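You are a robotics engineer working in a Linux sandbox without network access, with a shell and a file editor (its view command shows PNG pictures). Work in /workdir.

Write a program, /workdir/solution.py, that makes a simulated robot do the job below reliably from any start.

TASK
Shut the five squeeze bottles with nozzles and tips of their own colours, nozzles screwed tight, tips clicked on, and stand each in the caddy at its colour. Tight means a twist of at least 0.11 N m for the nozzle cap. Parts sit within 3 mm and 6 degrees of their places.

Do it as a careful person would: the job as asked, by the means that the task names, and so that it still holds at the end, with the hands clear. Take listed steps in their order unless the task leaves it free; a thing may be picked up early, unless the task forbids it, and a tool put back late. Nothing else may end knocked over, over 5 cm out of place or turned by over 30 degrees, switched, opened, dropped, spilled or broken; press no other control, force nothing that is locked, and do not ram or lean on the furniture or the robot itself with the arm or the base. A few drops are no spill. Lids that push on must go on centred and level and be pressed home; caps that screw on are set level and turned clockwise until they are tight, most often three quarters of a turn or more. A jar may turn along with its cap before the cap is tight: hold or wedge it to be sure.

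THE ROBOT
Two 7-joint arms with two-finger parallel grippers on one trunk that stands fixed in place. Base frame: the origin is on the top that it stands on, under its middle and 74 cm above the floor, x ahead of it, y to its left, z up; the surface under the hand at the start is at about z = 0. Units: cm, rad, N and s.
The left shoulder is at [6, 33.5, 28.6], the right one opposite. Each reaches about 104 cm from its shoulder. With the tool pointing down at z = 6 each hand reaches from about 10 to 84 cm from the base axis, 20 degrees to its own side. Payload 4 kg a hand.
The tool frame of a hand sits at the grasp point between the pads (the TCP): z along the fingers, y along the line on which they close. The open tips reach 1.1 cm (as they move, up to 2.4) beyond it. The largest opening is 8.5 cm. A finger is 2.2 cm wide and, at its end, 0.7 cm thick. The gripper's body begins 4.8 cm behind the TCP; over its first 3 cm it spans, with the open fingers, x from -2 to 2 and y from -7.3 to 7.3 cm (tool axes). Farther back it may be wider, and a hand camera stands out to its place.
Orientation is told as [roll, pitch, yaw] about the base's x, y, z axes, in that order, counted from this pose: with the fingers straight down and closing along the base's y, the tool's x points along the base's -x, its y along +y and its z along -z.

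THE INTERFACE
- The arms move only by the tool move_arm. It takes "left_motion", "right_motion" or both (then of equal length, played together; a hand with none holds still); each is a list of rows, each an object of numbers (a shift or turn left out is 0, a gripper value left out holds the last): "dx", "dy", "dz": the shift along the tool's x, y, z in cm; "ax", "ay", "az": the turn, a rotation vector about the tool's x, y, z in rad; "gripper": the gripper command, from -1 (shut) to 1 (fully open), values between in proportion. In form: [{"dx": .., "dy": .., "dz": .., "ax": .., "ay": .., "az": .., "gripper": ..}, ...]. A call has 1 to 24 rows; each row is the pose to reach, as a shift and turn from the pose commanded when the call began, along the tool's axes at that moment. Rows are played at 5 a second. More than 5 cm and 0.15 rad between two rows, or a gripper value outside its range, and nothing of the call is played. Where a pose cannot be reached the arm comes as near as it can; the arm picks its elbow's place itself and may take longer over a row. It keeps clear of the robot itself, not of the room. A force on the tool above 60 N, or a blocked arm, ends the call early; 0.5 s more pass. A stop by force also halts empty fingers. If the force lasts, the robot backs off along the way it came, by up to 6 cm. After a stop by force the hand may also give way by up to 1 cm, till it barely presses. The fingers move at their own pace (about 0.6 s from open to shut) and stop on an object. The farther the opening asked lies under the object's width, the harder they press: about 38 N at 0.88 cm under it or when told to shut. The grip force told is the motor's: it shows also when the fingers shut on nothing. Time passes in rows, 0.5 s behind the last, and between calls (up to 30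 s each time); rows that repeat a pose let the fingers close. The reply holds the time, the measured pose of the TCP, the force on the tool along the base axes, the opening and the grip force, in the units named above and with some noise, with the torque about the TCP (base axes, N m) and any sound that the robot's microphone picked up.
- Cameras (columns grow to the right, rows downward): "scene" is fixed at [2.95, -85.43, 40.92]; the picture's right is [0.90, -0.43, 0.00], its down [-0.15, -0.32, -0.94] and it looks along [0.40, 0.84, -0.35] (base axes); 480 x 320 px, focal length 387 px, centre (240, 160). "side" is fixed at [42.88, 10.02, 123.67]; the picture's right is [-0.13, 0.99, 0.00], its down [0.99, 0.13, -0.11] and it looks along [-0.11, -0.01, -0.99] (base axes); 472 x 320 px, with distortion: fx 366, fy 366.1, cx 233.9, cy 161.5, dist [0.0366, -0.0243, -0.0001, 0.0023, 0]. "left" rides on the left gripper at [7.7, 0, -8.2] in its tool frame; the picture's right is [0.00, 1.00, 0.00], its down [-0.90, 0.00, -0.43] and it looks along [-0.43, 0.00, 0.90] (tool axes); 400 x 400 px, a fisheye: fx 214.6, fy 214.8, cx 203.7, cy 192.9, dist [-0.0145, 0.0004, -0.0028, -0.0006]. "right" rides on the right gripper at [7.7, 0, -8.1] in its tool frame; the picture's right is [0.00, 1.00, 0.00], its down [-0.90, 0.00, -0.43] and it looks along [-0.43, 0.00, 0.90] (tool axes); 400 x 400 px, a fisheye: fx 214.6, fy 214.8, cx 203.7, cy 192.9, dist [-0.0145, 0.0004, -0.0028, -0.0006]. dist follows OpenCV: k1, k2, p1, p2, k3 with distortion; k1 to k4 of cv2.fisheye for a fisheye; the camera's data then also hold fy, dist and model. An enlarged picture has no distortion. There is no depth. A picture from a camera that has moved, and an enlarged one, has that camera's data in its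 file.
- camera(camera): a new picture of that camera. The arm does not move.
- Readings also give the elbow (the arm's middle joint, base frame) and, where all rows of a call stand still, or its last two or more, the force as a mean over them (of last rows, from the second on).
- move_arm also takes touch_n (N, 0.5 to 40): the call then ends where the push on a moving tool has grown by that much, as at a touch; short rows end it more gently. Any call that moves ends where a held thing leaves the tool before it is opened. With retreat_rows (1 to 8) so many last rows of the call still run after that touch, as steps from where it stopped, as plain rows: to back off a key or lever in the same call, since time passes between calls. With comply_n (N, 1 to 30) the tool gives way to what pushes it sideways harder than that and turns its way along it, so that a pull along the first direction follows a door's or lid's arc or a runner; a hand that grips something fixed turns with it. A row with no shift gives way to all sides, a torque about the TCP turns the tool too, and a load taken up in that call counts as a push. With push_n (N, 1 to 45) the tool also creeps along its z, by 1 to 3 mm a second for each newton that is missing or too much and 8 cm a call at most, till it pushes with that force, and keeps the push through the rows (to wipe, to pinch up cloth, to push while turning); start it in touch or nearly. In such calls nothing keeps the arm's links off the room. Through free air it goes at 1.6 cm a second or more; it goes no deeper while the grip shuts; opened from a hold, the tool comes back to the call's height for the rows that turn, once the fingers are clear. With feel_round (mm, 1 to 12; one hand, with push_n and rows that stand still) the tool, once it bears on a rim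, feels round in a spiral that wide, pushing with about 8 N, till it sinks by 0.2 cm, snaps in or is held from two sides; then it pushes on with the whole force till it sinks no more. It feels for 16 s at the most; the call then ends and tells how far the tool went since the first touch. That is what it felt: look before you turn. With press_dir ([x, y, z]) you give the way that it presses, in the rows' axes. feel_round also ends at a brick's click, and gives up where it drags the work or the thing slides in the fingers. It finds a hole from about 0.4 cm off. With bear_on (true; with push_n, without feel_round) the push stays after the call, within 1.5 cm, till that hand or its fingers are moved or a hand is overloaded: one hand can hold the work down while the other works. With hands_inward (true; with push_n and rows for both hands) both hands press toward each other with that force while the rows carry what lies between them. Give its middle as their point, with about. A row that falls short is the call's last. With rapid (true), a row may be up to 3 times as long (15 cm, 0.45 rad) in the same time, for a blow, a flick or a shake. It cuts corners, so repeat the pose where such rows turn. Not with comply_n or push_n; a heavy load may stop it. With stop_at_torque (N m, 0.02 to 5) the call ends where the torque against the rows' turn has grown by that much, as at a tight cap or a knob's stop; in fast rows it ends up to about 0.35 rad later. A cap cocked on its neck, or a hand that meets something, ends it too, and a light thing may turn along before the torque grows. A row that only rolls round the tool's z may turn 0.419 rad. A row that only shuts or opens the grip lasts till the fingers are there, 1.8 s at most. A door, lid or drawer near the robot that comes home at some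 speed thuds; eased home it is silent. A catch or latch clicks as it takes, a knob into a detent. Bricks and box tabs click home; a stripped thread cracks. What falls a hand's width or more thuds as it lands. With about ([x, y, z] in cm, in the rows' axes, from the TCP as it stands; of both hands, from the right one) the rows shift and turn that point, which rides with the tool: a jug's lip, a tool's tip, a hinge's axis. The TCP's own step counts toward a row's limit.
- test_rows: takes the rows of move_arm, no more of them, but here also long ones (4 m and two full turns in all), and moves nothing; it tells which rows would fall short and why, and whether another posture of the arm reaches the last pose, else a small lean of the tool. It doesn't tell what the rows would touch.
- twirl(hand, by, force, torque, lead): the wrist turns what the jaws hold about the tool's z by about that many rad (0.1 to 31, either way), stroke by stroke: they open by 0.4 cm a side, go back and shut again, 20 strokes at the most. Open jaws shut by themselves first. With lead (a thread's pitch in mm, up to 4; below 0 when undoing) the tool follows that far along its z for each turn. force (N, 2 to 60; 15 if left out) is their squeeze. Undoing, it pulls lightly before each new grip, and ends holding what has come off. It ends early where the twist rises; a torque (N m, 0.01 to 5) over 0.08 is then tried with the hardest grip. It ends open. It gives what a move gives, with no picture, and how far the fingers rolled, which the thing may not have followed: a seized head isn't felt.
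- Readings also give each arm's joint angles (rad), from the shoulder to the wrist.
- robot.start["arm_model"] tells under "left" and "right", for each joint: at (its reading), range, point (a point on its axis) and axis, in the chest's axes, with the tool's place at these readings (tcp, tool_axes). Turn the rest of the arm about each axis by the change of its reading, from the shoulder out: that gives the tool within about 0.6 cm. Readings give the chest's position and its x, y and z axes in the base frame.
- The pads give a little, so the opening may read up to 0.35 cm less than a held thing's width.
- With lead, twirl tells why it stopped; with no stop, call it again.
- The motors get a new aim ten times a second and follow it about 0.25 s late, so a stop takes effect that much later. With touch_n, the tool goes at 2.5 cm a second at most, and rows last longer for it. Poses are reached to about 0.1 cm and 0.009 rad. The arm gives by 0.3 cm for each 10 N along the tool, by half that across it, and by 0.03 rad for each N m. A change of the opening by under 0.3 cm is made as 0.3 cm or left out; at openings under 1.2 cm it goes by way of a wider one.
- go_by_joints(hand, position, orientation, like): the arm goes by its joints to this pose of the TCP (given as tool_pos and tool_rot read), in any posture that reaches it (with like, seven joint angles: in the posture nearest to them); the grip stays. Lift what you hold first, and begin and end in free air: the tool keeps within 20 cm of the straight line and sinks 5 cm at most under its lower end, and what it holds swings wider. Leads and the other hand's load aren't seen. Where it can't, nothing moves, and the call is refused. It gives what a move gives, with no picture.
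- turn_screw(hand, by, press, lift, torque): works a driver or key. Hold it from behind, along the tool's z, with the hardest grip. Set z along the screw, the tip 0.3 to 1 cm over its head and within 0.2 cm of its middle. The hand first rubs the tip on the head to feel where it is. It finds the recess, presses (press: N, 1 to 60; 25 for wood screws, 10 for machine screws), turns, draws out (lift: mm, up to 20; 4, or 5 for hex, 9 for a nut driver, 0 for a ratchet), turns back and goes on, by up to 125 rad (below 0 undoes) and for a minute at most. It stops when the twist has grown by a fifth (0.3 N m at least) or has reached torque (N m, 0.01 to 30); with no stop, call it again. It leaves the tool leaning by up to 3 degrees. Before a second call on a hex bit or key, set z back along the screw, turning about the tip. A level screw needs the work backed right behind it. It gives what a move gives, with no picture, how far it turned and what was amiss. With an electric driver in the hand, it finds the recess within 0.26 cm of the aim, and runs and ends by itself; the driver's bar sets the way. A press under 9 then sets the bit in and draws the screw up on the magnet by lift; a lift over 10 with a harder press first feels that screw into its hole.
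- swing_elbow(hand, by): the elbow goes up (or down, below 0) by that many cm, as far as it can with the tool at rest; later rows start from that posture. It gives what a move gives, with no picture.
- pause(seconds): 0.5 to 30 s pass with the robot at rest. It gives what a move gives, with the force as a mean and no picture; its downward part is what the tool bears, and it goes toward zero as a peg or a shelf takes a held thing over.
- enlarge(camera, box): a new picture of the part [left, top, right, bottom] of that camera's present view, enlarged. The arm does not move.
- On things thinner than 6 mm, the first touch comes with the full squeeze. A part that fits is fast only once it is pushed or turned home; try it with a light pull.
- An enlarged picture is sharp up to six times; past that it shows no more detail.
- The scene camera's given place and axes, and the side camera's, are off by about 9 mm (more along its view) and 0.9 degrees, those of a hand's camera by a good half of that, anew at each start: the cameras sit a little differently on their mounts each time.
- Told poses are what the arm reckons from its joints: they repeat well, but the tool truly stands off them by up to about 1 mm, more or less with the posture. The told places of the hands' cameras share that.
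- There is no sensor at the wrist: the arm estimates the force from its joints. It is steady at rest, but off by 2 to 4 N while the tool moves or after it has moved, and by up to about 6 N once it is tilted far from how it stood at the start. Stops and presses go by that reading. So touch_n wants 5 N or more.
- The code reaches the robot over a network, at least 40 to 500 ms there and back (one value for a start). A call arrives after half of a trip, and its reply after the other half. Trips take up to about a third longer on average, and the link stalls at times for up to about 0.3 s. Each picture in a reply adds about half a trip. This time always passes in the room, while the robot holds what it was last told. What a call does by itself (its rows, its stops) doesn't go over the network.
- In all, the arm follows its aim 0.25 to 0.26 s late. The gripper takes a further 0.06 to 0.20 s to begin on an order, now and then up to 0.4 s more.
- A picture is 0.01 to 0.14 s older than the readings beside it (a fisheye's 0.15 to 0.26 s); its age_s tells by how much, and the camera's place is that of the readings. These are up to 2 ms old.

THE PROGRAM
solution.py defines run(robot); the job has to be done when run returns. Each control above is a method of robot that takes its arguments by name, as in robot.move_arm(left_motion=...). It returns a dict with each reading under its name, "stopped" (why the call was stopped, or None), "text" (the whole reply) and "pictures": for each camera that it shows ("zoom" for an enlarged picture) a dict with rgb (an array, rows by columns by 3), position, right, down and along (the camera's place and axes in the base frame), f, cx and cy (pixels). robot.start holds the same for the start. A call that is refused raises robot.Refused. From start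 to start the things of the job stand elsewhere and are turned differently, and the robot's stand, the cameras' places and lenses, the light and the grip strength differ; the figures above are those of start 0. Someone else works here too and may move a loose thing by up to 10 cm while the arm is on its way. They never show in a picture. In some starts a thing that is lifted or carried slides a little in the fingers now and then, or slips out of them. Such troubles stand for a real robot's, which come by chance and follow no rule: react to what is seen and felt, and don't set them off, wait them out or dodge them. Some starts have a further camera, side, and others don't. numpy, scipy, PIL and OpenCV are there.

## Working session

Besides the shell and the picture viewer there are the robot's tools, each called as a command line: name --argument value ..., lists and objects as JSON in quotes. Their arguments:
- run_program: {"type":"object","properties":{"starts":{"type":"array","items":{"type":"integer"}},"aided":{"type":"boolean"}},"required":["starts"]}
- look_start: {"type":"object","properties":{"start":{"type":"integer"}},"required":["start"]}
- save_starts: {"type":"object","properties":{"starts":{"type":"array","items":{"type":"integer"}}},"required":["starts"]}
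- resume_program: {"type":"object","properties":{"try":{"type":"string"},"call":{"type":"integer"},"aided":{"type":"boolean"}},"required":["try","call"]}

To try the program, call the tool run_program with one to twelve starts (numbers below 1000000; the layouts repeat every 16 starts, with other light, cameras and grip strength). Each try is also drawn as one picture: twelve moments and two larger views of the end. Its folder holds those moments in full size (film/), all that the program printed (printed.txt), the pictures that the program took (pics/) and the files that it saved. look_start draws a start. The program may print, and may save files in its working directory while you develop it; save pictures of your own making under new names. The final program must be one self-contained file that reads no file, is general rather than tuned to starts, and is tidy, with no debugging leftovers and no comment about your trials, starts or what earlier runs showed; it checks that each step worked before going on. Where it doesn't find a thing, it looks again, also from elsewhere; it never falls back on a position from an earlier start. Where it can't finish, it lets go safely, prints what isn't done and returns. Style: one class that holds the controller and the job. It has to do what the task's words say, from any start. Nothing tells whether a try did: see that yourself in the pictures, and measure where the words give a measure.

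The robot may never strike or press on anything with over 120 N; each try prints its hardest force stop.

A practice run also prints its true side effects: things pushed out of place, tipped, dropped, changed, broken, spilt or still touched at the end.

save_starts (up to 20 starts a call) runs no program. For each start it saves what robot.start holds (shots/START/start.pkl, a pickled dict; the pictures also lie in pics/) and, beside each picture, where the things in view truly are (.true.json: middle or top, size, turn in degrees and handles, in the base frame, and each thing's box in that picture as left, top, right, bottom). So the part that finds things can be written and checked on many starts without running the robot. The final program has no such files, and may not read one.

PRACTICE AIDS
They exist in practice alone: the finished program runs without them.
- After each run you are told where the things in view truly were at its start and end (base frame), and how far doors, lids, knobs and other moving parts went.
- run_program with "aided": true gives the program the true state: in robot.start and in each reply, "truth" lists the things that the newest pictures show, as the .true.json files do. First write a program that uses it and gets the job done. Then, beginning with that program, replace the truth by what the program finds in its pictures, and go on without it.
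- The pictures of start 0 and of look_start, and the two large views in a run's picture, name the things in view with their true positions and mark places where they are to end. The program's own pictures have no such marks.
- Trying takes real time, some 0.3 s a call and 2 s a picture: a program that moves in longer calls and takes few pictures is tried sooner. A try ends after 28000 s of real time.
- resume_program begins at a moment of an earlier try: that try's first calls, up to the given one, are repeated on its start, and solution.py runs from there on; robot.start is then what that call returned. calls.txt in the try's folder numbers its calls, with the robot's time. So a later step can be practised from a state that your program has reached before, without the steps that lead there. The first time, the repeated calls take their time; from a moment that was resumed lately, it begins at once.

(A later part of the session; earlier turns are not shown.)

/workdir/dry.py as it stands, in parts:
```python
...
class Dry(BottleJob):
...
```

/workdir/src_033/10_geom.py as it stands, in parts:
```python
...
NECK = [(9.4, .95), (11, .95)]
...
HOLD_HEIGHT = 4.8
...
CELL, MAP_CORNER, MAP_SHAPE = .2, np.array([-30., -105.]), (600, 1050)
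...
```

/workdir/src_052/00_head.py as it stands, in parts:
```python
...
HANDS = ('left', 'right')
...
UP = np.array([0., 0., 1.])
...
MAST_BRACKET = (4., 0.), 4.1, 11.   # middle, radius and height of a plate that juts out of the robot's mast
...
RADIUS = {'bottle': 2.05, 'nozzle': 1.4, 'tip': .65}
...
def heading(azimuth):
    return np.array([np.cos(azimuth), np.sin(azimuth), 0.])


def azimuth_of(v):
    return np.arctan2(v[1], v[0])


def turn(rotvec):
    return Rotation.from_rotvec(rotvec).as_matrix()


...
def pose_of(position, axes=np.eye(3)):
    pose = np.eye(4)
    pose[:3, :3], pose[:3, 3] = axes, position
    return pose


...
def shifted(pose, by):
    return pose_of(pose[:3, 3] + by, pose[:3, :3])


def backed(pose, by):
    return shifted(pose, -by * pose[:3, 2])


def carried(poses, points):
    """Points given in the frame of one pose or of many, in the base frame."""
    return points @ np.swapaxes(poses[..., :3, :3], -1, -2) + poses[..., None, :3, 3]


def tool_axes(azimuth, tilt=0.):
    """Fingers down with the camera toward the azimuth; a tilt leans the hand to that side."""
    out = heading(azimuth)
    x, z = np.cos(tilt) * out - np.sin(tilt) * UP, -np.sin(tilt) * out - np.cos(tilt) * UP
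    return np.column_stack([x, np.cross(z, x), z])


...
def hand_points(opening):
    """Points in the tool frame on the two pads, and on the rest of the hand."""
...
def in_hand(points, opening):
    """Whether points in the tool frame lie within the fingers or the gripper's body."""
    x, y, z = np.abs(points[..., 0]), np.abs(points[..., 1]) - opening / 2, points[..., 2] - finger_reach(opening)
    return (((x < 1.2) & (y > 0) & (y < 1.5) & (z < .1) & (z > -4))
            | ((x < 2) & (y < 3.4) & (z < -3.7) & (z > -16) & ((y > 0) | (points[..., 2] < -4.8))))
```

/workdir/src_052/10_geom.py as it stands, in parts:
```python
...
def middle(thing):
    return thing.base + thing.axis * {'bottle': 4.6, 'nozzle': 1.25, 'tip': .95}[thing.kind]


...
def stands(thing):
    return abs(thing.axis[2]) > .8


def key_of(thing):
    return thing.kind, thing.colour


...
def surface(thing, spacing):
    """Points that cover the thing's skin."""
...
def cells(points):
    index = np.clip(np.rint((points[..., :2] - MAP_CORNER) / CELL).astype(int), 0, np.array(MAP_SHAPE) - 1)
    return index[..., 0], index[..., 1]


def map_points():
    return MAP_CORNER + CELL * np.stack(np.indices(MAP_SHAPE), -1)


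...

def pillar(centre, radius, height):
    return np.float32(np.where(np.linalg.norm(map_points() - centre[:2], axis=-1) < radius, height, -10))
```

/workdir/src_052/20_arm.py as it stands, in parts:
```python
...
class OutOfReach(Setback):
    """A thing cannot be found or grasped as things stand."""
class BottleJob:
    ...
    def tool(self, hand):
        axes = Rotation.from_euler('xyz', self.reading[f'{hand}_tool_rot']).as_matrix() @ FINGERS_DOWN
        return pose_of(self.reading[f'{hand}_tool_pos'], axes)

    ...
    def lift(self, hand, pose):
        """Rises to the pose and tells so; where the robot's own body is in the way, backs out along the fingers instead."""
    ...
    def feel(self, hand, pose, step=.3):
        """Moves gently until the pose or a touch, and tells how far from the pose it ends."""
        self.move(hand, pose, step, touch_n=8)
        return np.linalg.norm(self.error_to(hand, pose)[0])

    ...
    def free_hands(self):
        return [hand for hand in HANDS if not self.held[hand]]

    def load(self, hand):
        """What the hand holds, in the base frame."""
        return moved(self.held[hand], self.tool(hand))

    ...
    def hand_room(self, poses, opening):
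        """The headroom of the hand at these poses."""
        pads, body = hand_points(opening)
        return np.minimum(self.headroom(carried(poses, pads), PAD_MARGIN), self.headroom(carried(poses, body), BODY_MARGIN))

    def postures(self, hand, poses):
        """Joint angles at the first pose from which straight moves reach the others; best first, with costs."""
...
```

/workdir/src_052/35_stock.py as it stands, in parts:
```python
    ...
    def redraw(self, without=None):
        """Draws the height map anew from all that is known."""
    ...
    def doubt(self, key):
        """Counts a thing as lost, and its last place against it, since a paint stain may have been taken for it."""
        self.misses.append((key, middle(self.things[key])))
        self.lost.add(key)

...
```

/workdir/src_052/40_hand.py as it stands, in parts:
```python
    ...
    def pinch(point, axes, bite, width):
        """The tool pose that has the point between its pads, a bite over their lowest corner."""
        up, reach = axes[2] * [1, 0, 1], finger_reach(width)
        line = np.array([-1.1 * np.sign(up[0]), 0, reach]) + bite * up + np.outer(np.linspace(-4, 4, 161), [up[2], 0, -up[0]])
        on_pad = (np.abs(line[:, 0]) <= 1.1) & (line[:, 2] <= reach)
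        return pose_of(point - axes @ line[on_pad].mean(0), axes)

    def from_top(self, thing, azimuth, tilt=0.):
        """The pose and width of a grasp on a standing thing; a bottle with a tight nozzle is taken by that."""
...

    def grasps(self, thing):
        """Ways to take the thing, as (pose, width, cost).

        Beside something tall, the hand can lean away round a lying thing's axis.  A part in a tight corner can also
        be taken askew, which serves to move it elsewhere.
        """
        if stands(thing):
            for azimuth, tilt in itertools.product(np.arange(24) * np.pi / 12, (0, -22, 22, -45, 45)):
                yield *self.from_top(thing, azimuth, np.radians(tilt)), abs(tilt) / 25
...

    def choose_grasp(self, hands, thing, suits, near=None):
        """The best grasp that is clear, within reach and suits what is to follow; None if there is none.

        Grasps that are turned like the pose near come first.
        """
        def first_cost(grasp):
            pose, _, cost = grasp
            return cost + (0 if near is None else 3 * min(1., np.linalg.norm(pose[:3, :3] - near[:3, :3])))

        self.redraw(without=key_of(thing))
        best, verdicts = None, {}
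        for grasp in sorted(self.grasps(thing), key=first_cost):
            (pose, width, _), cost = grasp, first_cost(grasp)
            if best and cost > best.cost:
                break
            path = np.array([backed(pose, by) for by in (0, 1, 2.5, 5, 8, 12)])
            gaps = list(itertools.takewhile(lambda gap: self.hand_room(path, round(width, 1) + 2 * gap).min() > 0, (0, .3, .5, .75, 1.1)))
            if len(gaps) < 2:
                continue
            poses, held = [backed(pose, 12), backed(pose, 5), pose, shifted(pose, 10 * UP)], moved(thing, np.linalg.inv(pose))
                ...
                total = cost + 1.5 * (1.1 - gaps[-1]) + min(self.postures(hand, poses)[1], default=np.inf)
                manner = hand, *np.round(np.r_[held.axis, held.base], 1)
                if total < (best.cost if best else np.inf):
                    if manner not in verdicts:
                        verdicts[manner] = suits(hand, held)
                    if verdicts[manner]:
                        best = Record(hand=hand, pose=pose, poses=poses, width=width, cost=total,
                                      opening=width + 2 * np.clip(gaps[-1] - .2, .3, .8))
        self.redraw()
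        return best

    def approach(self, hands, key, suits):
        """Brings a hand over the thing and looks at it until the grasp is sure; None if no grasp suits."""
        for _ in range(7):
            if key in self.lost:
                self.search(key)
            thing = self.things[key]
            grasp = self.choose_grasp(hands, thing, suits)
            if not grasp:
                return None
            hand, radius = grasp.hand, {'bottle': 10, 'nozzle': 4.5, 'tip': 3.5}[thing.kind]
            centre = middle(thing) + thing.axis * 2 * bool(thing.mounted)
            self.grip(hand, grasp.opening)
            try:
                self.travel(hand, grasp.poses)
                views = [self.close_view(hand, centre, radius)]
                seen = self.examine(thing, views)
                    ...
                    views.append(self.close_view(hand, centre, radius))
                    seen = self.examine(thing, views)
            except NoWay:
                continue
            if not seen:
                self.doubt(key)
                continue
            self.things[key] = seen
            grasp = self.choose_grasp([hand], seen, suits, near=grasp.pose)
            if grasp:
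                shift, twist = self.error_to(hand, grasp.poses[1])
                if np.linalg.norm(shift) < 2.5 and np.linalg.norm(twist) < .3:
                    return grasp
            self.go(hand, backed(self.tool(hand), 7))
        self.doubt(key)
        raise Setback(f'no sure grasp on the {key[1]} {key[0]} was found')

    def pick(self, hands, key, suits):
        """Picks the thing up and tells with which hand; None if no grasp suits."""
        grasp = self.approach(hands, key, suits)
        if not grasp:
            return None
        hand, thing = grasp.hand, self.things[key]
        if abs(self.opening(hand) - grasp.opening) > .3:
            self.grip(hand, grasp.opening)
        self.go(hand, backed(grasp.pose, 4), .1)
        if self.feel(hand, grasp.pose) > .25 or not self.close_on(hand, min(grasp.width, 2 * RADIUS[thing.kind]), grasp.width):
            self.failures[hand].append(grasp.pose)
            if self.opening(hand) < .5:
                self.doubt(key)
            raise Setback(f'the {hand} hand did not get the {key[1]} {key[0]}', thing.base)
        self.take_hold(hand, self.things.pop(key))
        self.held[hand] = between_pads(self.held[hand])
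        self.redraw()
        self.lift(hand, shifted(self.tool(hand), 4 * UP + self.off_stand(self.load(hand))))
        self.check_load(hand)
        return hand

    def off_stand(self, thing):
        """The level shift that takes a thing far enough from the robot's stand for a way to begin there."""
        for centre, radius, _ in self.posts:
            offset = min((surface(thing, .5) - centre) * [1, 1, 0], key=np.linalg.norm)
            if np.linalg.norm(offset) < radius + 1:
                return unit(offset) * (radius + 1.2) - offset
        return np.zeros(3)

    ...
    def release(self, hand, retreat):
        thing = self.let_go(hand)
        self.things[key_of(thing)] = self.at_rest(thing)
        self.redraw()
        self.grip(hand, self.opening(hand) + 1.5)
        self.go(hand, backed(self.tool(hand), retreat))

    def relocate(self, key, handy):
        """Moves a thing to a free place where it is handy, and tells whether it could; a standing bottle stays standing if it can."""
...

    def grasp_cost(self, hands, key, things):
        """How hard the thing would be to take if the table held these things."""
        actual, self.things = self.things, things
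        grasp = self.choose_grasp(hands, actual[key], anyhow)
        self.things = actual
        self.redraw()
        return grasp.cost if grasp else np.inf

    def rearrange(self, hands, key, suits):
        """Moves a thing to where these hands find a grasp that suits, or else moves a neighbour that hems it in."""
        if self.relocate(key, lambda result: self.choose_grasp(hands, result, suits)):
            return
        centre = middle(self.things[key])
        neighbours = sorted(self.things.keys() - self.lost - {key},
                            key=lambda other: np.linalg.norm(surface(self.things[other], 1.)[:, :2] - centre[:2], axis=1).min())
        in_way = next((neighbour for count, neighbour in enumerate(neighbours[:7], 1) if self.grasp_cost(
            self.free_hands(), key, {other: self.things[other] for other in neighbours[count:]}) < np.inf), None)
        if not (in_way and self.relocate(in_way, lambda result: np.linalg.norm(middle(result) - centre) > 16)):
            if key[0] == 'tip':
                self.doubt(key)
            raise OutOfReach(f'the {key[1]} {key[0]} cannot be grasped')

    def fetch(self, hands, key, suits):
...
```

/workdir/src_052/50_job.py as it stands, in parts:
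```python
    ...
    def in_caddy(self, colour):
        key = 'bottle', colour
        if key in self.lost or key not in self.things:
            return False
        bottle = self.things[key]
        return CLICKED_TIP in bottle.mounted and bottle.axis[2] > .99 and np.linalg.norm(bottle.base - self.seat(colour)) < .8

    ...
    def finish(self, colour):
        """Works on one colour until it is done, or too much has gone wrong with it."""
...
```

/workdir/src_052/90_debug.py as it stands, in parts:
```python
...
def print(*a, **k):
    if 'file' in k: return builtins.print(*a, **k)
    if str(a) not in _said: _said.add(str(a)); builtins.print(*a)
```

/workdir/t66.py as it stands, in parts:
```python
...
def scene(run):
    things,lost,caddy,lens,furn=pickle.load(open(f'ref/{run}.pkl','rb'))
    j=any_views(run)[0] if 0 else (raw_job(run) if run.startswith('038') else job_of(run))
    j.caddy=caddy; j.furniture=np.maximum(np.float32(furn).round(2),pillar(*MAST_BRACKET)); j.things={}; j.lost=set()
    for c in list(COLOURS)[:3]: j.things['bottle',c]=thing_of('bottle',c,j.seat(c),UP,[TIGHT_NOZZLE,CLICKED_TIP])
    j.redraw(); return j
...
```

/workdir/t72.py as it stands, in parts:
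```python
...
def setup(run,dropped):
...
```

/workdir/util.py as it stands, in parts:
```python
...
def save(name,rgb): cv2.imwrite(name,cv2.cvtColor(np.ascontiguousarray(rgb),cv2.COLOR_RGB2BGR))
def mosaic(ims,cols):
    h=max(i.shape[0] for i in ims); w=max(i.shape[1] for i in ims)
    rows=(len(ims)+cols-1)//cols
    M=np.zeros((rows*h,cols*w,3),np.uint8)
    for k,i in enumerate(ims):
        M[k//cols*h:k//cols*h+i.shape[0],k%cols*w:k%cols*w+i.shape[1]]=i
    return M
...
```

```bash
cd /workdir && export OMP_NUM_THREADS=1 OPENBLAS_NUM_THREADS=1 && cat > t81.py <<'EOF'
from t80 import *
def ways(j,holds,tilts,rolls):
    def grasps(thing):
        support, azimuth = j.support(thing), azimuth_of(thing.axis)
        for (hold,radius), side, tilt, roll, bite in itertools.product(holds(thing), (0, 1), tilts, rolls,(.8,.35)):
            point = thing.base + hold * thing.axis
            axes = tool_axes(azimuth + side * np.pi, np.radians(tilt))
            b=min(bite, point[2] - support - .2 - (radius + 1) * abs(np.sin(roll)))
            if b>.25: yield pose_of(point, turn(roll * thing.axis)) @ j.pinch(np.zeros(3), axes, b, 2 * radius), 2*radius, abs(tilt)/45+2*abs(roll)+(bite<.5)
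    return grasps
thin=lambda t: [(13,.65)] if t.mounted else [(10.8,.95)]
foot=lambda t: [(.6,2.05)]
T=range(-45,46,15); T2=range(-60,61,15)
opts={'thin':(thin,T,(0,-.26,.26,-.47,.47)),'thin+':(thin,T2,(0,-.26,.26,-.47,.47,-.75,.75)),'foot':(foot,T2,(0,-.26,.26,-.47,.47))}
tot=collections.Counter()
for run,t,w in pickle.load(open(sys.argv[1],'rb')):
    j=scene(run); res={}
    for n,o in opts.items():
        j.grasps=ways(j,*o); g=j.choose_grasp(HANDS,t,anyhow); res[n]=g and round(g.cost,1); tot[n]+=bool(g)
    tot['any']+=any(res.values()); tot['all']+=1
    print(run,w,middle(t),t.axis,len(t.mounted),res,flush=True)
print(tot)
EOF
timeout 550 python t81.py bad_bottle_1.pkl
```

```text
033_start3 stand [11.77 29.34  2.05] [0.32 0.95 0.  ] 1 {'thin': np.float64(1.9), 'thin+': np.float64(1.7), 'foot': np.float64(1.7)}
033_start13 caddy [29.61 13.68  2.05] [-0.  1.  0.] 0 {'thin': None, 'thin+': np.float64(7.3), 'foot': None}
033_start0 stand [ 6.46 -1.87  2.05] [-0.37 -0.93  0.  ] 0 {'thin': None, 'thin+': None, 'foot': None}
033_start8 stand [5.64 3.55 2.05] [-0.57  0.82  0.  ] 2 {'thin': np.float64(2.3), 'thin+': np.float64(2.3), 'foot': None}
033_start4 stand [12.2  36.36  2.05] [ 0.58 -0.81  0.  ] 2 {'thin': np.float64(0.6), 'thin+': np.float64(0.6), 'foot': None}
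033_start8 stand [-0.01 -7.23  2.05] [-0.93 -0.36  0.  ] 0 {'thin': np.float64(1.8), 'thin+': np.float64(1.8), 'foot': None}
033_start13 stand [12.56 32.23  2.05] [0.04 1.   0.  ] 1 {'thin': np.float64(1.9), 'thin+': np.float64(1.9), 'foot': np.float64(3.5)}
033_start5 caddy [33.9   1.58  2.05] [1.   0.09 0.  ] 0 {'thin': None, 'thin+': np.float64(3.3), 'foot': None}
033_start4 caddy [17.47 10.74  2.05] [0.97 0.25 0.  ] 0 {'thin': np.float64(0.4), 'thin+': np.float64(0.4), 'foot': np.float64(1.3)}
033_start2 board [29.58 -3.37  2.05] [ 0.01 -1.    0.  ] 0 {'thin': np.float64(0.5), 'thin+': np.float64(0.5), 'foot': None}
033_start13 board [29.02 21.95  2.05] [-0.11  0.99  0.  ] 0 {'thin': np.float64(0.5), 'thin+': np.float64(0.5), 'foot': None}
033_start7 stand [ 11.94 -29.94   2.05] [-0.72  0.7   0.  ] 2 {'thin': np.float64(2.0), 'thin+': np.float64(2.0), 'foot': np.float64(1.8)}
033_start9 board [43.99 19.06  2.05] [-0.01 -1.    0.  ] 2 {'thin': np.float64(2.2), 'thin+': np.float64(2.2), 'foot': None}
033_start1 stand [10.64 38.43  2.05] [-0.81  0.59  0.  ] 1 {'thin': np.float64(2.1), 'thin+': np.float64(2.1), 'foot': np.float64(2.7)}
033_start3 stand [6.92 2.29 2.05] [-0.65  0.76  0.  ] 0 {'thin': None, 'thin+': None, 'foot': None}
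033_start9 caddy [37.04  6.32  2.05] [-0.12  0.99  0.  ] 0 {'thin': None, 'thin+': None, 'foot': None}
033_start9 board [43.97 19.65  2.05] [0.02 1.   0.  ] 2 {'thin': np.float64(2.2), 'thin+': np.float64(2.2), 'foot': None}
033_start10 stand [  5.5  -26.28   2.05] [-1.    0.02  0.  ] 2 {'thin': np.float64(1.8), 'thin+': np.float64(1.8), 'foot': None}
033_start13 stand [11.07 29.11  2.05] [-0.56 -0.83  0.  ] 0 {'thin': np.float64(1.5), 'thin+': np.float64(1.5), 'foot': None}
033_start3 board [46.53 36.86  2.05] [-0.01 -1.    0.  ] 0 {'thin': np.float64(3.3), 'thin+': np.float64(3.3), 'foot': np.float64(2.2)}
033_start11 caddy [26.96  7.4   2.05] [ 0.89 -0.47  0.  ] 0 {'thin': None, 'thin+': None, 'foot': None}
033_start0 stand [12.78 34.71  2.05] [-0.39  0.92  0.  ] 0 {'thin': np.float64(2.3), 'thin+': np.float64(2.2), 'foot': np.float64(1.9)}
033_start2 stand [11.69 37.32  2.05] [-0.72  0.69  0.  ] 0 {'thin': np.float64(2.4), 'thin+': np.float64(2.4), 'foot': np.float64(1.6)}
033_start1 caddy [30.52  5.1   2.05] [0.09 1.   0.  ] 0 {'thin': None, 'thin+': np.float64(8.1), 'foot': None}
033_start10 stand [ 8.91 39.62  2.05] [-0.96  0.28  0.  ] 1 {'thin': np.float64(2.1), 'thin+': np.float64(2.1), 'foot': np.float64(2.6)}
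033_start5 stand [  5.03 -26.25   2.05] [-0.96 -0.27  0.  ] 0 {'thin': np.float64(2.4), 'thin+': np.float64(2.2), 'foot': np.float64(2.6)}
033_start10 stand [6.94 1.51 2.05] [-0.53  0.85  0.  ] 2 {'thin': None, 'thin+': np.float64(4.1), 'foot': None}
033_start7 stand [7.35 1.77 2.05] [-0.65  0.76  0.  ] 1 {'thin': None, 'thin+': None, 'foot': None}
033_start7 caddy [33.19 -5.85  2.05] [ 0.35 -0.94  0.  ] 0 {'thin': None, 'thin+': np.float64(5.4), 'foot': None}
033_start1 stand [ 5.75 26.83  2.05] [-1.    0.01  0.  ] 1 {'thin': np.float64(2.0), 'thin+': np.float64(2.0), 'foot': None}
033_start13 caddy [29.56  9.19  2.05] [0.01 1.   0.  ] 0 {'thin': None, 'thin+': np.float64(7.9), 'foot': None}
033_start4 stand [10.2  28.24  2.05] [-0.84 -0.55  0.  ] 2 {'thin': np.float64(3.0), 'thin+': np.float64(3.0), 'foot': np.float64(3.7)}
033_start4 caddy [27.45 -2.04  2.05] [1. 0. 0.] 2 {'thin': None, 'thin+': np.float64(4.1), 'foot': None}
033_start11 stand [4.7  4.82 2.05] [ 0.73 -0.68  0.  ] 2 {'thin': np.float64(1.3), 'thin+': np.float64(1.3), 'foot': None}
033_start2 stand [  4.05 -26.49   2.05] [0.94 0.34 0.  ] 2 {'thin': np.float64(0.9), 'thin+': np.float64(0.9), 'foot': None}
033_start11 stand [ 9.84 38.96  2.05] [-0.79  0.62  0.  ] 2 {'thin': np.float64(1.9), 'thin+': np.float64(1.9), 'foot': np.float64(4.6)}
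033_start11 stand [4.81 7.6  2.05] [-0.51  0.86  0.  ] 0 {'thin': np.float64(1.7), 'thin+': np.float64(1.7), 'foot': None}
033_start11 caddy [23.72 23.75  2.05] [ 0.93 -0.38  0.  ] 2 {'thin': np.float64(1.8), 'thin+': np.float64(1.8), 'foot': np.float64(0.5)}
Counter({'all': 38, 'thin+': 33, 'any': 33, 'thin': 26, 'foot': 13})
```

```bash
cd /workdir && export OMP_NUM_THREADS=1 OPENBLAS_NUM_THREADS=1 && cat > t82.py <<'EOF'
from t80 import *
def ways(j,manners):
    def grasps(thing):
        radius, support, azimuth = RADIUS[thing.kind], j.support(thing), azimuth_of(thing.axis)
        point, skin = thing.base + .9 * thing.axis, surface(thing, .2)
        for skew, (tilt, aside) in itertools.product(np.arange(36) * np.pi / 18, manners):
            if abs(np.sin(skew)) > .1:
                pose = j.pinch(point + aside * heading(azimuth + skew), tool_axes(azimuth + skew, np.radians(tilt)),
                                  point[2] - support - .2, 2 * radius)
                x, y, _ = carried(np.linalg.inv(pose), skin).T
                if not (np.abs(x) < 1.4).any(): continue
                low, high = y[np.abs(x) < 1.4].min(), y[np.abs(x) < 1.4].max()
                yield (shifted(pose, (low + high) / 2 * pose[:3, 1]), high - low,
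                       2 + abs(tilt) / 45 + abs(aside) + (high - low - 2 * radius) / 2 + abs(np.sin(2 * skew)))
    return grasps
opts={'0/.95':[(0,-.95),(0,.95)],'t/.6':[(s*t,s*.6) for s in (1,-1) for t in (15,30,45,55)],'t/.95':[(s*t,s*.95) for s in (1,-1) for t in (8,15,30,45,55)]}
tot=collections.Counter()
for run,t,w in pickle.load(open(sys.argv[1],'rb')):
    j=scene(run); res={}
    for n,o in opts.items():
        j.grasps=ways(j,o); g=j.choose_grasp(HANDS,t,anyhow); res[n]=g and float(round(g.cost,1)); tot[n,w]+=bool(g)
    tot['any',w]+=any(res.values()); tot['all',w]+=1
print(sys.argv[1],sorted(tot.items()))
EOF
timeout 550 python t82.py bad_tip_1.pkl & timeout 550 python t82.py bad_nozzle_1.pkl; wait
```

```text
bad_nozzle_1.pkl [(('0/.95', 'board'), 1), (('0/.95', 'caddy'), 0), (('0/.95', 'stand'), 0), (('all', 'board'), 3), (('all', 'caddy'), 12), (('all', 'stand'), 10), (('any', 'board'), 2), (('any', 'caddy'), 12), (('any', 'stand'), 4), (('t/.6', 'board'), 1), (('t/.6', 'caddy'), 10), (('t/.6', 'stand'), 3), (('t/.95', 'board'), 2), (('t/.95', 'caddy'), 12), (('t/.95', 'stand'), 4)]
bad_tip_1.pkl [(('0/.95', 'board'), 5), (('0/.95', 'caddy'), 0), (('0/.95', 'stand'), 0), (('all', 'board'), 7), (('all', 'caddy'), 14), (('all', 'stand'), 11), (('any', 'board'), 5), (('any', 'caddy'), 5), (('any', 'stand'), 2), (('t/.6', 'board'), 2), (('t/.6', 'caddy'), 0), (('t/.6', 'stand'), 1), (('t/.95', 'board'), 4), (('t/.95', 'caddy'), 5), (('t/.95', 'stand'), 2)]
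```

```bash
cd /workdir && python - <<'EOF'
p='src/40_hand.py'; s=open(p).read()
a=s.index("    def grasps(self, thing):"); b=s.index("    def choose_grasp(")
s=s[:a]+'''    def grasps_across(self, thing, radius, holds, most_tilt, manners):
        """Grasps across a lying thing at these heights along it; a manner is a bite, a roll round its axis and a cost."""
        support, azimuth = self.support(thing), azimuth_of(thing.axis)
        slope = np.arcsin(thing.axis[2]) if thing.kind == 'bottle' else 0
        tilts = range(-most_tilt, most_tilt + 1, 15)
        for (rank, hold), side, tilt, (bite, roll, cost) in itertools.product(enumerate(holds), (0, 1), tilts, manners):
            point = thing.base + hold * thing.axis
            bite = min(bite, point[2] - support - .2 - (radius + 1) * abs(np.sin(roll)))
            axes = tool_axes(azimuth + side * np.pi, np.radians(tilt) - (-1) ** side * slope)
            if bite > .25:
                rolled = pose_of(point, turn(roll * thing.axis)) @ self.pinch(np.zeros(3), axes, bite, 2 * radius)
                yield rolled, 2 * radius, cost + abs(tilt) / 45 + .35 * rank + .3 * side

    def grasps_askew(self, part, manners):
        """Grasps at an angle to a lying part; a manner is a tilt of the hand and a shift of the pads off the part's middle."""
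        radius, support, azimuth = RADIUS[part.kind], self.support(part), azimuth_of(part.axis)
        point, skin = part.base + .9 * part.axis, surface(part, .2)
        for skew, (tilt, aside) in itertools.product(np.arange(36) * np.pi / 18, manners):
            if abs(np.sin(skew)) > .1:
                pose = self.pinch(point + aside * heading(azimuth + skew), tool_axes(azimuth + skew, np.radians(tilt)),
                                  point[2] - support - .2, 2 * radius)
                x, y, _ = carried(np.linalg.inv(pose), skin).T
                low, high = y[np.abs(x) < 1.4].min(), y[np.abs(x) < 1.4].max()
                yield (shifted(pose, (low + high) / 2 * pose[:3, 1]), high - low,
                       2 + abs(tilt) / 45 + abs(aside) + (high - low - 2 * radius) / 2 + abs(np.sin(2 * skew)))

    def grasps(self, thing):
        """Ways to take the thing, as (pose, width, cost).

        Beside something tall, the hand can lean away round a lying thing's axis.  A part in a tight corner can also
        be taken askew, which serves to move it elsewhere.
        """
        if stands(thing):
            for azimuth, tilt in itertools.product(np.arange(24) * np.pi / 12, (0, -22, 22, -45, 45)):
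                yield *self.from_top(thing, azimuth, np.radians(tilt)), abs(tilt) / 25
            return
        holds = {'bottle': (HOLD_HEIGHT, 7, 2.5), 'nozzle': (.9, 1.3, .5), 'tip': (1.15, 1.55, .7, 1.95)}[thing.kind]
        manners = [(1.8, 0, 0), (.3, 0, 1.5), (.8, -.26, 2), (.8, .26, 2), (.45, -.47, 3), (.45, .47, 3)]
        yield from self.grasps_across(thing, RADIUS[thing.kind], holds, 45, manners)
        if thing.kind != 'bottle':
            tilts = 0, -15, 15, -25, 25, -35, 35, -45, 45, -55, 55
            yield from self.grasps_askew(thing, [(0, -.6), (0, .6)] + [(tilt, 0) for tilt in tilts])

    def slight_grasps(self, thing):
        """Ways to take a lying bottle by its thin end, or a part by its edge: good to drag it by, but not to lift it."""
        if stands(thing):
            return []
        if thing.kind != 'bottle':
            return self.grasps_askew(thing, [(sign * tilt, sign * aside) for sign in (-1, 1)
                                             for tilt in (0, 8, 15, 30, 45, 55) for aside in (.6, .95)])
        hold, radius = (13., RADIUS['tip']) if thing.mounted else (10.8, NECK[0][1])
        manners = [(bite, roll, 2 * abs(roll) + 2 * (.8 - bite)) for bite in (.8, .35) for roll in np.arange(-3, 4) / 4]
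        skin = surface(thing, .3)
        return [(pose, width, cost) for pose, width, cost in self.grasps_across(thing, radius, [hold], 60, manners)
                if not in_hand(carried(np.linalg.inv(pose), skin), width + .2).any()]

'''+s[b:]
def sub(a,b):
    global s
    assert s.count(a)==1,a
    s=s.replace(a,b)
sub("def choose_grasp(self, hands, thing, suits, near=None):","def choose_grasp(self, hands, thing, suits, near=None, slight=False):")
sub("sorted(self.grasps(thing), key=first_cost)","sorted(self.slight_grasps(thing) if slight else self.grasps(thing), key=first_cost)")
sub("def approach(self, hands, key, suits):","def approach(self, hands, key, suits, slight=False):")
sub("grasp = self.choose_grasp(hands, thing, suits)\n","grasp = self.choose_grasp(hands, thing, suits, slight=slight)\n")
sub("self.choose_grasp([hand], seen, suits, near=grasp.pose)","self.choose_grasp([hand], seen, suits, grasp.pose, slight)")
sub('''    def pick(self, hands, key, suits):
        """Picks the thing up and tells with which hand; None if no grasp suits."""
        grasp = self.approach(hands, key, suits)
        if not grasp:
            return None
        hand, thing = grasp.hand, self.things[key]
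''','''    def take(self, grasp, key):
        """Goes down from over the thing and shuts the fingers on it."""
        hand, thing = grasp.hand, self.things[key]
''')
sub('''        self.redraw()
        self.lift(hand, shifted(self.tool(hand), 4 * UP + self.off_stand(self.load(hand))))
''','''        self.redraw()

    def pick(self, hands, key, suits):
        """Picks the thing up and tells with which hand; None if no grasp suits."""
        grasp = self.approach(hands, key, suits)
        if not grasp:
            return None
        hand = grasp.hand
        self.take(grasp, key)
        self.lift(hand, shifted(self.tool(hand), 4 * UP + self.off_stand(self.load(hand))))
''')
sub('''    def grasp_cost(self, hands''','''    def ways_out(self, grasp, thing):
        """The level shifts that drag the thing into the open without touching anything more, the best first."""
        self.redraw(without=key_of(thing))
        own = (np.maximum(self.stand, pillar(*MAST_BRACKET)) > 0) | (map_points()[..., 0] < 0)
        rooms = [room_beside(own), room_beside((np.abs(self.heights - self.support(thing)) > .5) & ~own)]
        skin, options = surface(thing, .4), []
        for azimuth, length in itertools.product(np.arange(24) * np.pi / 12, (2, 4, 6, 9, 12)):
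            steps = np.outer(np.linspace(0, length, 2 * length + 1), heading(azimuth))
            gaps = np.array([room[cells(skin + steps[:, None])].min(-1) for room in rooms])
            if gaps[:, -1].min() > max(0, gaps[:, 0].min() + 1) and (gaps > np.minimum(gaps[:, :1], .5) - .25).all():
                path = [shifted(grasp.pose, step) for step in steps]
                ending = [backed(path[-1], by) for by in (0, 4, 9)]
                if (self.hand_room(np.array(path), round(grasp.width, 1)).min() > 0 and len(self.postures(grasp.hand, grasp.poses[:3] + ending)[0])
                        and self.hand_room(np.array(ending), round(grasp.width, 1) + 1.5).min() > 0):
                    options.append((.15 * length - min(gaps[:, -1].min(), 4.5), steps[-1]))
        self.redraw()
        return [shift for _, shift in sorted(options, key=lambda option: option[0])]

    def tow(self, key):
        """Drags a hemmed-in thing into the open by what little of it can be gripped, and tells whether it could."""
        grasp = self.approach(self.free_hands(), key, anyhow, slight=True)
        shifts = grasp and self.ways_out(grasp, self.things[key])
        if not shifts:
            return False
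        self.take(grasp, key)
        self.feel(grasp.hand, shifted(self.tool(grasp.hand), shifts[0] + .15 * UP), .5)
        self.release(grasp.hand, 9)
        return True

    def grasp_cost(self, hands''')
sub('''"""Moves a thing to where these hands find a grasp that suits, or else moves a neighbour that hems it in."""''',
    '''"""Moves a thing to where these hands find a grasp that suits; or else moves a neighbour that hems it in, or tows it out."""''')
sub('''        if not (in_way and self.relocate(in_way, lambda result: np.linalg.norm(middle(result) - centre) > 16)):
            if key[0] == 'tip':
                self.doubt(key)
            raise OutOfReach(f'the {key[1]} {key[0]} cannot be grasped')
''','''        if (in_way and self.relocate(in_way, lambda result: np.linalg.norm(middle(result) - centre) > 16)) or self.tow(key):
            return
        if key[0] == 'tip':
            self.doubt(key)
        raise OutOfReach(f'the {key[1]} {key[0]} cannot be grasped')
''')
open(p,'w').write(s)
p='src/10_geom.py'; s=open(p).read()
sub('''def pillar(''','''def room_beside(walls):
    """How far each cell of the map lies from the walls; below zero within them."""
    outside, inside = (cv2.distanceTransform(np.uint8(mask), cv2.DIST_L2, 5) for mask in (~walls, walls))
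    return CELL * (outside - inside)


def pillar(''') if 'def pillar(' in s else None
open(p,'w').write(s)
EOF
grep -n "def pillar\|def room_beside" src/*.py; diff src_052/10_geom.py src/10_geom.py
cat > t83.py <<'EOF'
"""Dry jobs from the stuck cases: python t83.py FILE PART PARTS"""
from t72 import *
import t80
def setup2(run,t):
    j=setup(run,t)
    for kind,_ in t.mounted: del j.things[kind,'purple']
    j.redraw(); return j
_tow=Dry.tow
def tow(s,key):
    a=middle(s.things[key]); r=_tow(s,key); s.notes.append(f'TOW {r} {np.round(middle(s.things[key])-a,1)[:2]}'); return r
Dry.tow=tow
cases=pickle.load(open(sys.argv[1],'rb'))[int(sys.argv[2])::int(sys.argv[3])]
for run,t,w in cases:
    j=setup2(run,t); out=io.StringIO(); t0=time.process_time()
    with contextlib.redirect_stdout(sys.stdout if os.environ.get('V') else out):
        with contextlib.suppress(KeyboardInterrupt): j.finish('purple')
    print(run,w,middle(t)[:2],t.axis[:2],len(t.mounted),'OK' if j.in_caddy('purple') else 'FAIL','cpu %.0f'%(time.process_time()-t0),dict(collections.Counter(out.getvalue().splitlines())),[n for n in j.notes if n[0]!='R'][:4],flush=True)
EOF
export OMP_NUM_THREADS=1 OPENBLAS_NUM_THREADS=1; (timeout 570 python t83.py bad_bottle_1.pkl 0 2 > o1.txt 2>&1 & timeout 570 python t83.py bad_bottle_1.pkl 1 2 > o2.txt 2>&1; wait); cat o1.txt o2.txt | cut -c1-260
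```

```text
src/10_geom.py:182:def room_beside(walls):
src/10_geom.py:188:def pillar(centre, radius, height):
181a182,187
> def room_beside(walls):
>     """How far each cell of the map lies from the walls; below zero within them."""
>     outside, inside = (cv2.distanceTransform(np.uint8(mask), cv2.DIST_L2, 5) for mask in (~walls, walls))
>     return CELL * (outside - inside)
> 
> 
033_start3 stand [11.77 29.34] [0.32 0.95] 1 OK cpu 6 {} ['TOW True [ 3.  -5.2]']
033_start0 stand [ 6.46 -1.87] [-0.37 -0.93] 0 FAIL cpu 1 {'purple: the purple bottle cannot be grasped': 1} ['TOW False [0. 0.]']
033_start4 stand [12.2  36.36] [ 0.58 -0.81] 2 OK cpu 5 {} ['TOW True [1.6 5.8]']
033_start13 stand [12.56 32.23] [0.04 1.  ] 1 OK cpu 7 {} ['TOW True [ 4.2 -4.2]']
033_start4 caddy [17.47 10.74] [0.97 0.25] 0 OK cpu 10 {} ['TOW True [-5.2  3. ]']
033_start13 board [29.02 21.95] [-0.11  0.99] 0 OK cpu 7 {} ['TOW True [-7.8 -4.5]']
033_start9 board [43.99 19.06] [-0.01 -1.  ] 2 FAIL cpu 1 {'purple: the purple bottle cannot be grasped': 1} ['TOW False [0. 0.]']
033_start3 stand [6.92 2.29] [-0.65  0.76] 0 FAIL cpu 1 {'purple: the purple bottle cannot be grasped': 1} ['TOW False [0. 0.]']
033_start9 board [43.97 19.65] [0.02 1.  ] 2 OK cpu 5 {} ['TOW True [-1.7  1. ]']
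033_start13 stand [11.07 29.11] [-0.56 -0.83] 0 OK cpu 7 {} ['TOW True [ 3.  -5.2]']
033_start11 caddy [26.96  7.4 ] [ 0.89 -0.47] 0 FAIL cpu 1 {'purple: the purple bottle cannot be grasped': 1} ['TOW False [0. 0.]']
033_start2 stand [11.69 37.32] [-0.72  0.69] 0 OK cpu 8 {} ['TOW True [2.8 2.8]']
033_start10 stand [ 8.91 39.62] [-0.96  0.28] 1 OK cpu 6 {} ['TOW True [4.2 4.2]']
033_start10 stand [6.94 1.51] [-0.53  0.85] 2 OK cpu 4 {} ['TOW True [ 9. -0.]']
033_start7 caddy [33.19 -5.85] [ 0.35 -0.94] 0 FAIL cpu 2 {'purple: the purple bottle cannot be grasped': 1} ['TOW False [0. 0.]']
033_start13 caddy [29.56  9.19] [0.01 1.  ] 0 FAIL cpu 1 {'purple: the purple bottle cannot be grasped': 1} ['TOW False [0. 0.]']
033_start4 caddy [27.45 -2.04] [1. 0.] 2 OK cpu 3 {} ['TOW True [-3.  -5.2]']
033_start2 stand [  4.05 -26.49] [0.94 0.34] 2 OK cpu 3 {} ['TOW True [6.4 6.4]']
033_start11 stand [4.81 7.6 ] [-0.51  0.86] 0 OK cpu 7 {} ['TOW True [5.2 3. ]']
033_start13 caddy [29.61 13.68] [-0.  1.] 0 FAIL cpu 2 {'purple: the purple bottle cannot be grasped': 1} ['TOW False [0. 0.]']
033_start8 stand [5.64 3.55] [-0.57  0.82] 2 OK cpu 5 {} ['TOW True [ 9. -0.]']
033_start8 stand [-0.01 -7.23] [-0.93 -0.36] 0 OK cpu 8 {} ['TOW True [ 7.8 -4.5]']
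033_start5 caddy [33.9   1.58] [1.   0.09] 0 FAIL cpu 2 {'purple: the purple bottle cannot be grasped': 1} ['TOW False [0. 0.]']
033_start2 board [29.58 -3.37] [ 0.01 -1.  ] 0 OK cpu 7 {} ['TOW True [-2.8  2.8]']
033_start7 stand [ 11.94 -29.94] [-0.72  0.7 ] 2 OK cpu 4 {} ['TOW True [1.6 5.8]']
033_start1 stand [10.64 38.43] [-0.81  0.59] 1 OK cpu 10 {} ['TOW True [2.  3.5]']
033_start9 caddy [37.04  6.32] [-0.12  0.99] 0 FAIL cpu 1 {'purple: the purple bottle cannot be grasped': 1} ['TOW False [0. 0.]']
033_start10 stand [  5.5  -26.28] [-1.    0.02] 2 OK cpu 4 {} ['TOW True [8.5 8.5]']
033_start3 board [46.53 36.86] [-0.01 -1.  ] 0 OK cpu 6 {} ['TOW True [ 0. 12.]']
033_start0 stand [12.78 34.71] [-0.39  0.92] 0 OK cpu 7 {} ['TOW True [3.  5.2]']
033_start1 caddy [30.52  5.1 ] [0.09 1.  ] 0 FAIL cpu 2 {'purple: the purple bottle cannot be grasped': 1} ['TOW False [0. 0.]']
033_start5 stand [  5.03 -26.25] [-0.96 -0.27] 0 OK cpu 5 {} ['TOW True [8.5 8.5]']
033_start7 stand [7.35 1.77] [-0.65  0.76] 1 FAIL cpu 1 {'purple: the purple bottle cannot be grasped': 1} ['TOW False [0. 0.]']
033_start1 stand [ 5.75 26.83] [-1.    0.01] 1 OK cpu 6 {} ['TOW True [ 8.5 -8.5]']
033_start4 stand [10.2  28.24] [-0.84 -0.55] 2 FAIL cpu 1 {'purple: the purple bottle cannot be grasped': 1} ['TOW False [0. 0.]']
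033_start11 stand [4.7  4.82] [ 0.73 -0.68] 2 OK cpu 4 {} ['TOW True [8.7 2.3]']
033_start11 stand [ 9.84 38.96] [-0.79  0.62] 2 OK cpu 9 {} ['TOW True [2.8 2.8]']
033_start11 caddy [23.72 23.75] [ 0.93 -0.38] 2 OK cpu 4 {} ['TOW True [ 8.7 -2.3]']
```

```bash
cd /workdir && export OMP_NUM_THREADS=1 OPENBLAS_NUM_THREADS=1 && cat > t84.py <<'EOF'
from t80 import *
ims=[]
for run,t,w in pickle.load(open(sys.argv[1],'rb')):
    j=scene(run); j.things[key_of(t)]=t; j.redraw()
    g=j.choose_grasp(HANDS,t,anyhow,slight=True)
    sh=g and j.ways_out(g,t)
    if sh: continue
    print(len(ims),run,w,middle(t)[:2],t.axis[:2],len(t.mounted),g and (g.hand,round(g.cost,1),g.pose[:3,2]),flush=True)
    H=np.maximum(j.heights,j.stand); im=cv2.applyColorMap(np.uint8(np.clip(np.sqrt(np.maximum(H,0))*60,0,255)),cv2.COLORMAP_VIRIDIS)[...,::-1].copy()
    im[cells(surface(t,.2))]=(255,0,255)
    if g:
        for P,c in zip(hand_points(round(g.width,1)+.6),((255,0,0),(255,255,255))): im[cells(carried(g.pose,P))]=c
    a,b=cells(middle(t)); im=im[max(a-100,0):a+100,b-100:b+100][::-1,::-1]; im=cv2.resize(im,(400,400),interpolation=cv2.INTER_NEAREST); cv2.putText(im,str(len(ims)),(5,25),0,1,(255,255,255),2); ims.append(im)
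save('v/a.png',mosaic(ims,5))
EOF
python t84.py bad_bottle_1.pkl
```

```text
0 033_start13 caddy [29.61 13.68] [-0.  1.] 0 ('left', np.float64(8.0), array([ 0.48,  0.71, -0.52]))
1 033_start0 stand [ 6.46 -1.87] [-0.37 -0.93] 0 None
2 033_start5 caddy [33.9   1.58] [1.   0.09] 0 ('right', np.float64(3.3), array([ 0.32, -0.63, -0.71]))
3 033_start9 board [43.99 19.06] [-0.01 -1.  ] 2 ('right', np.float64(2.3), array([ 0.47,  0.26, -0.85]))
4 033_start3 stand [6.92 2.29] [-0.65  0.76] 0 None
5 033_start9 caddy [37.04  6.32] [-0.12  0.99] 0 None
6 033_start11 caddy [26.96  7.4 ] [ 0.89 -0.47] 0 None
7 033_start1 caddy [30.52  5.1 ] [0.09 1.  ] 0 ('left', np.float64(8.3), array([ 0.55,  0.66, -0.52]))
8 033_start7 stand [7.35 1.77] [-0.65  0.76] 1 None
9 033_start7 caddy [33.19 -5.85] [ 0.35 -0.94] 0 ('left', np.float64(5.7), array([ 0.64,  0.24, -0.73]))
10 033_start13 caddy [29.56  9.19] [0.01 1.  ] 0 ('left', np.float64(8.1), array([ 0.49,  0.7 , -0.52]))
```

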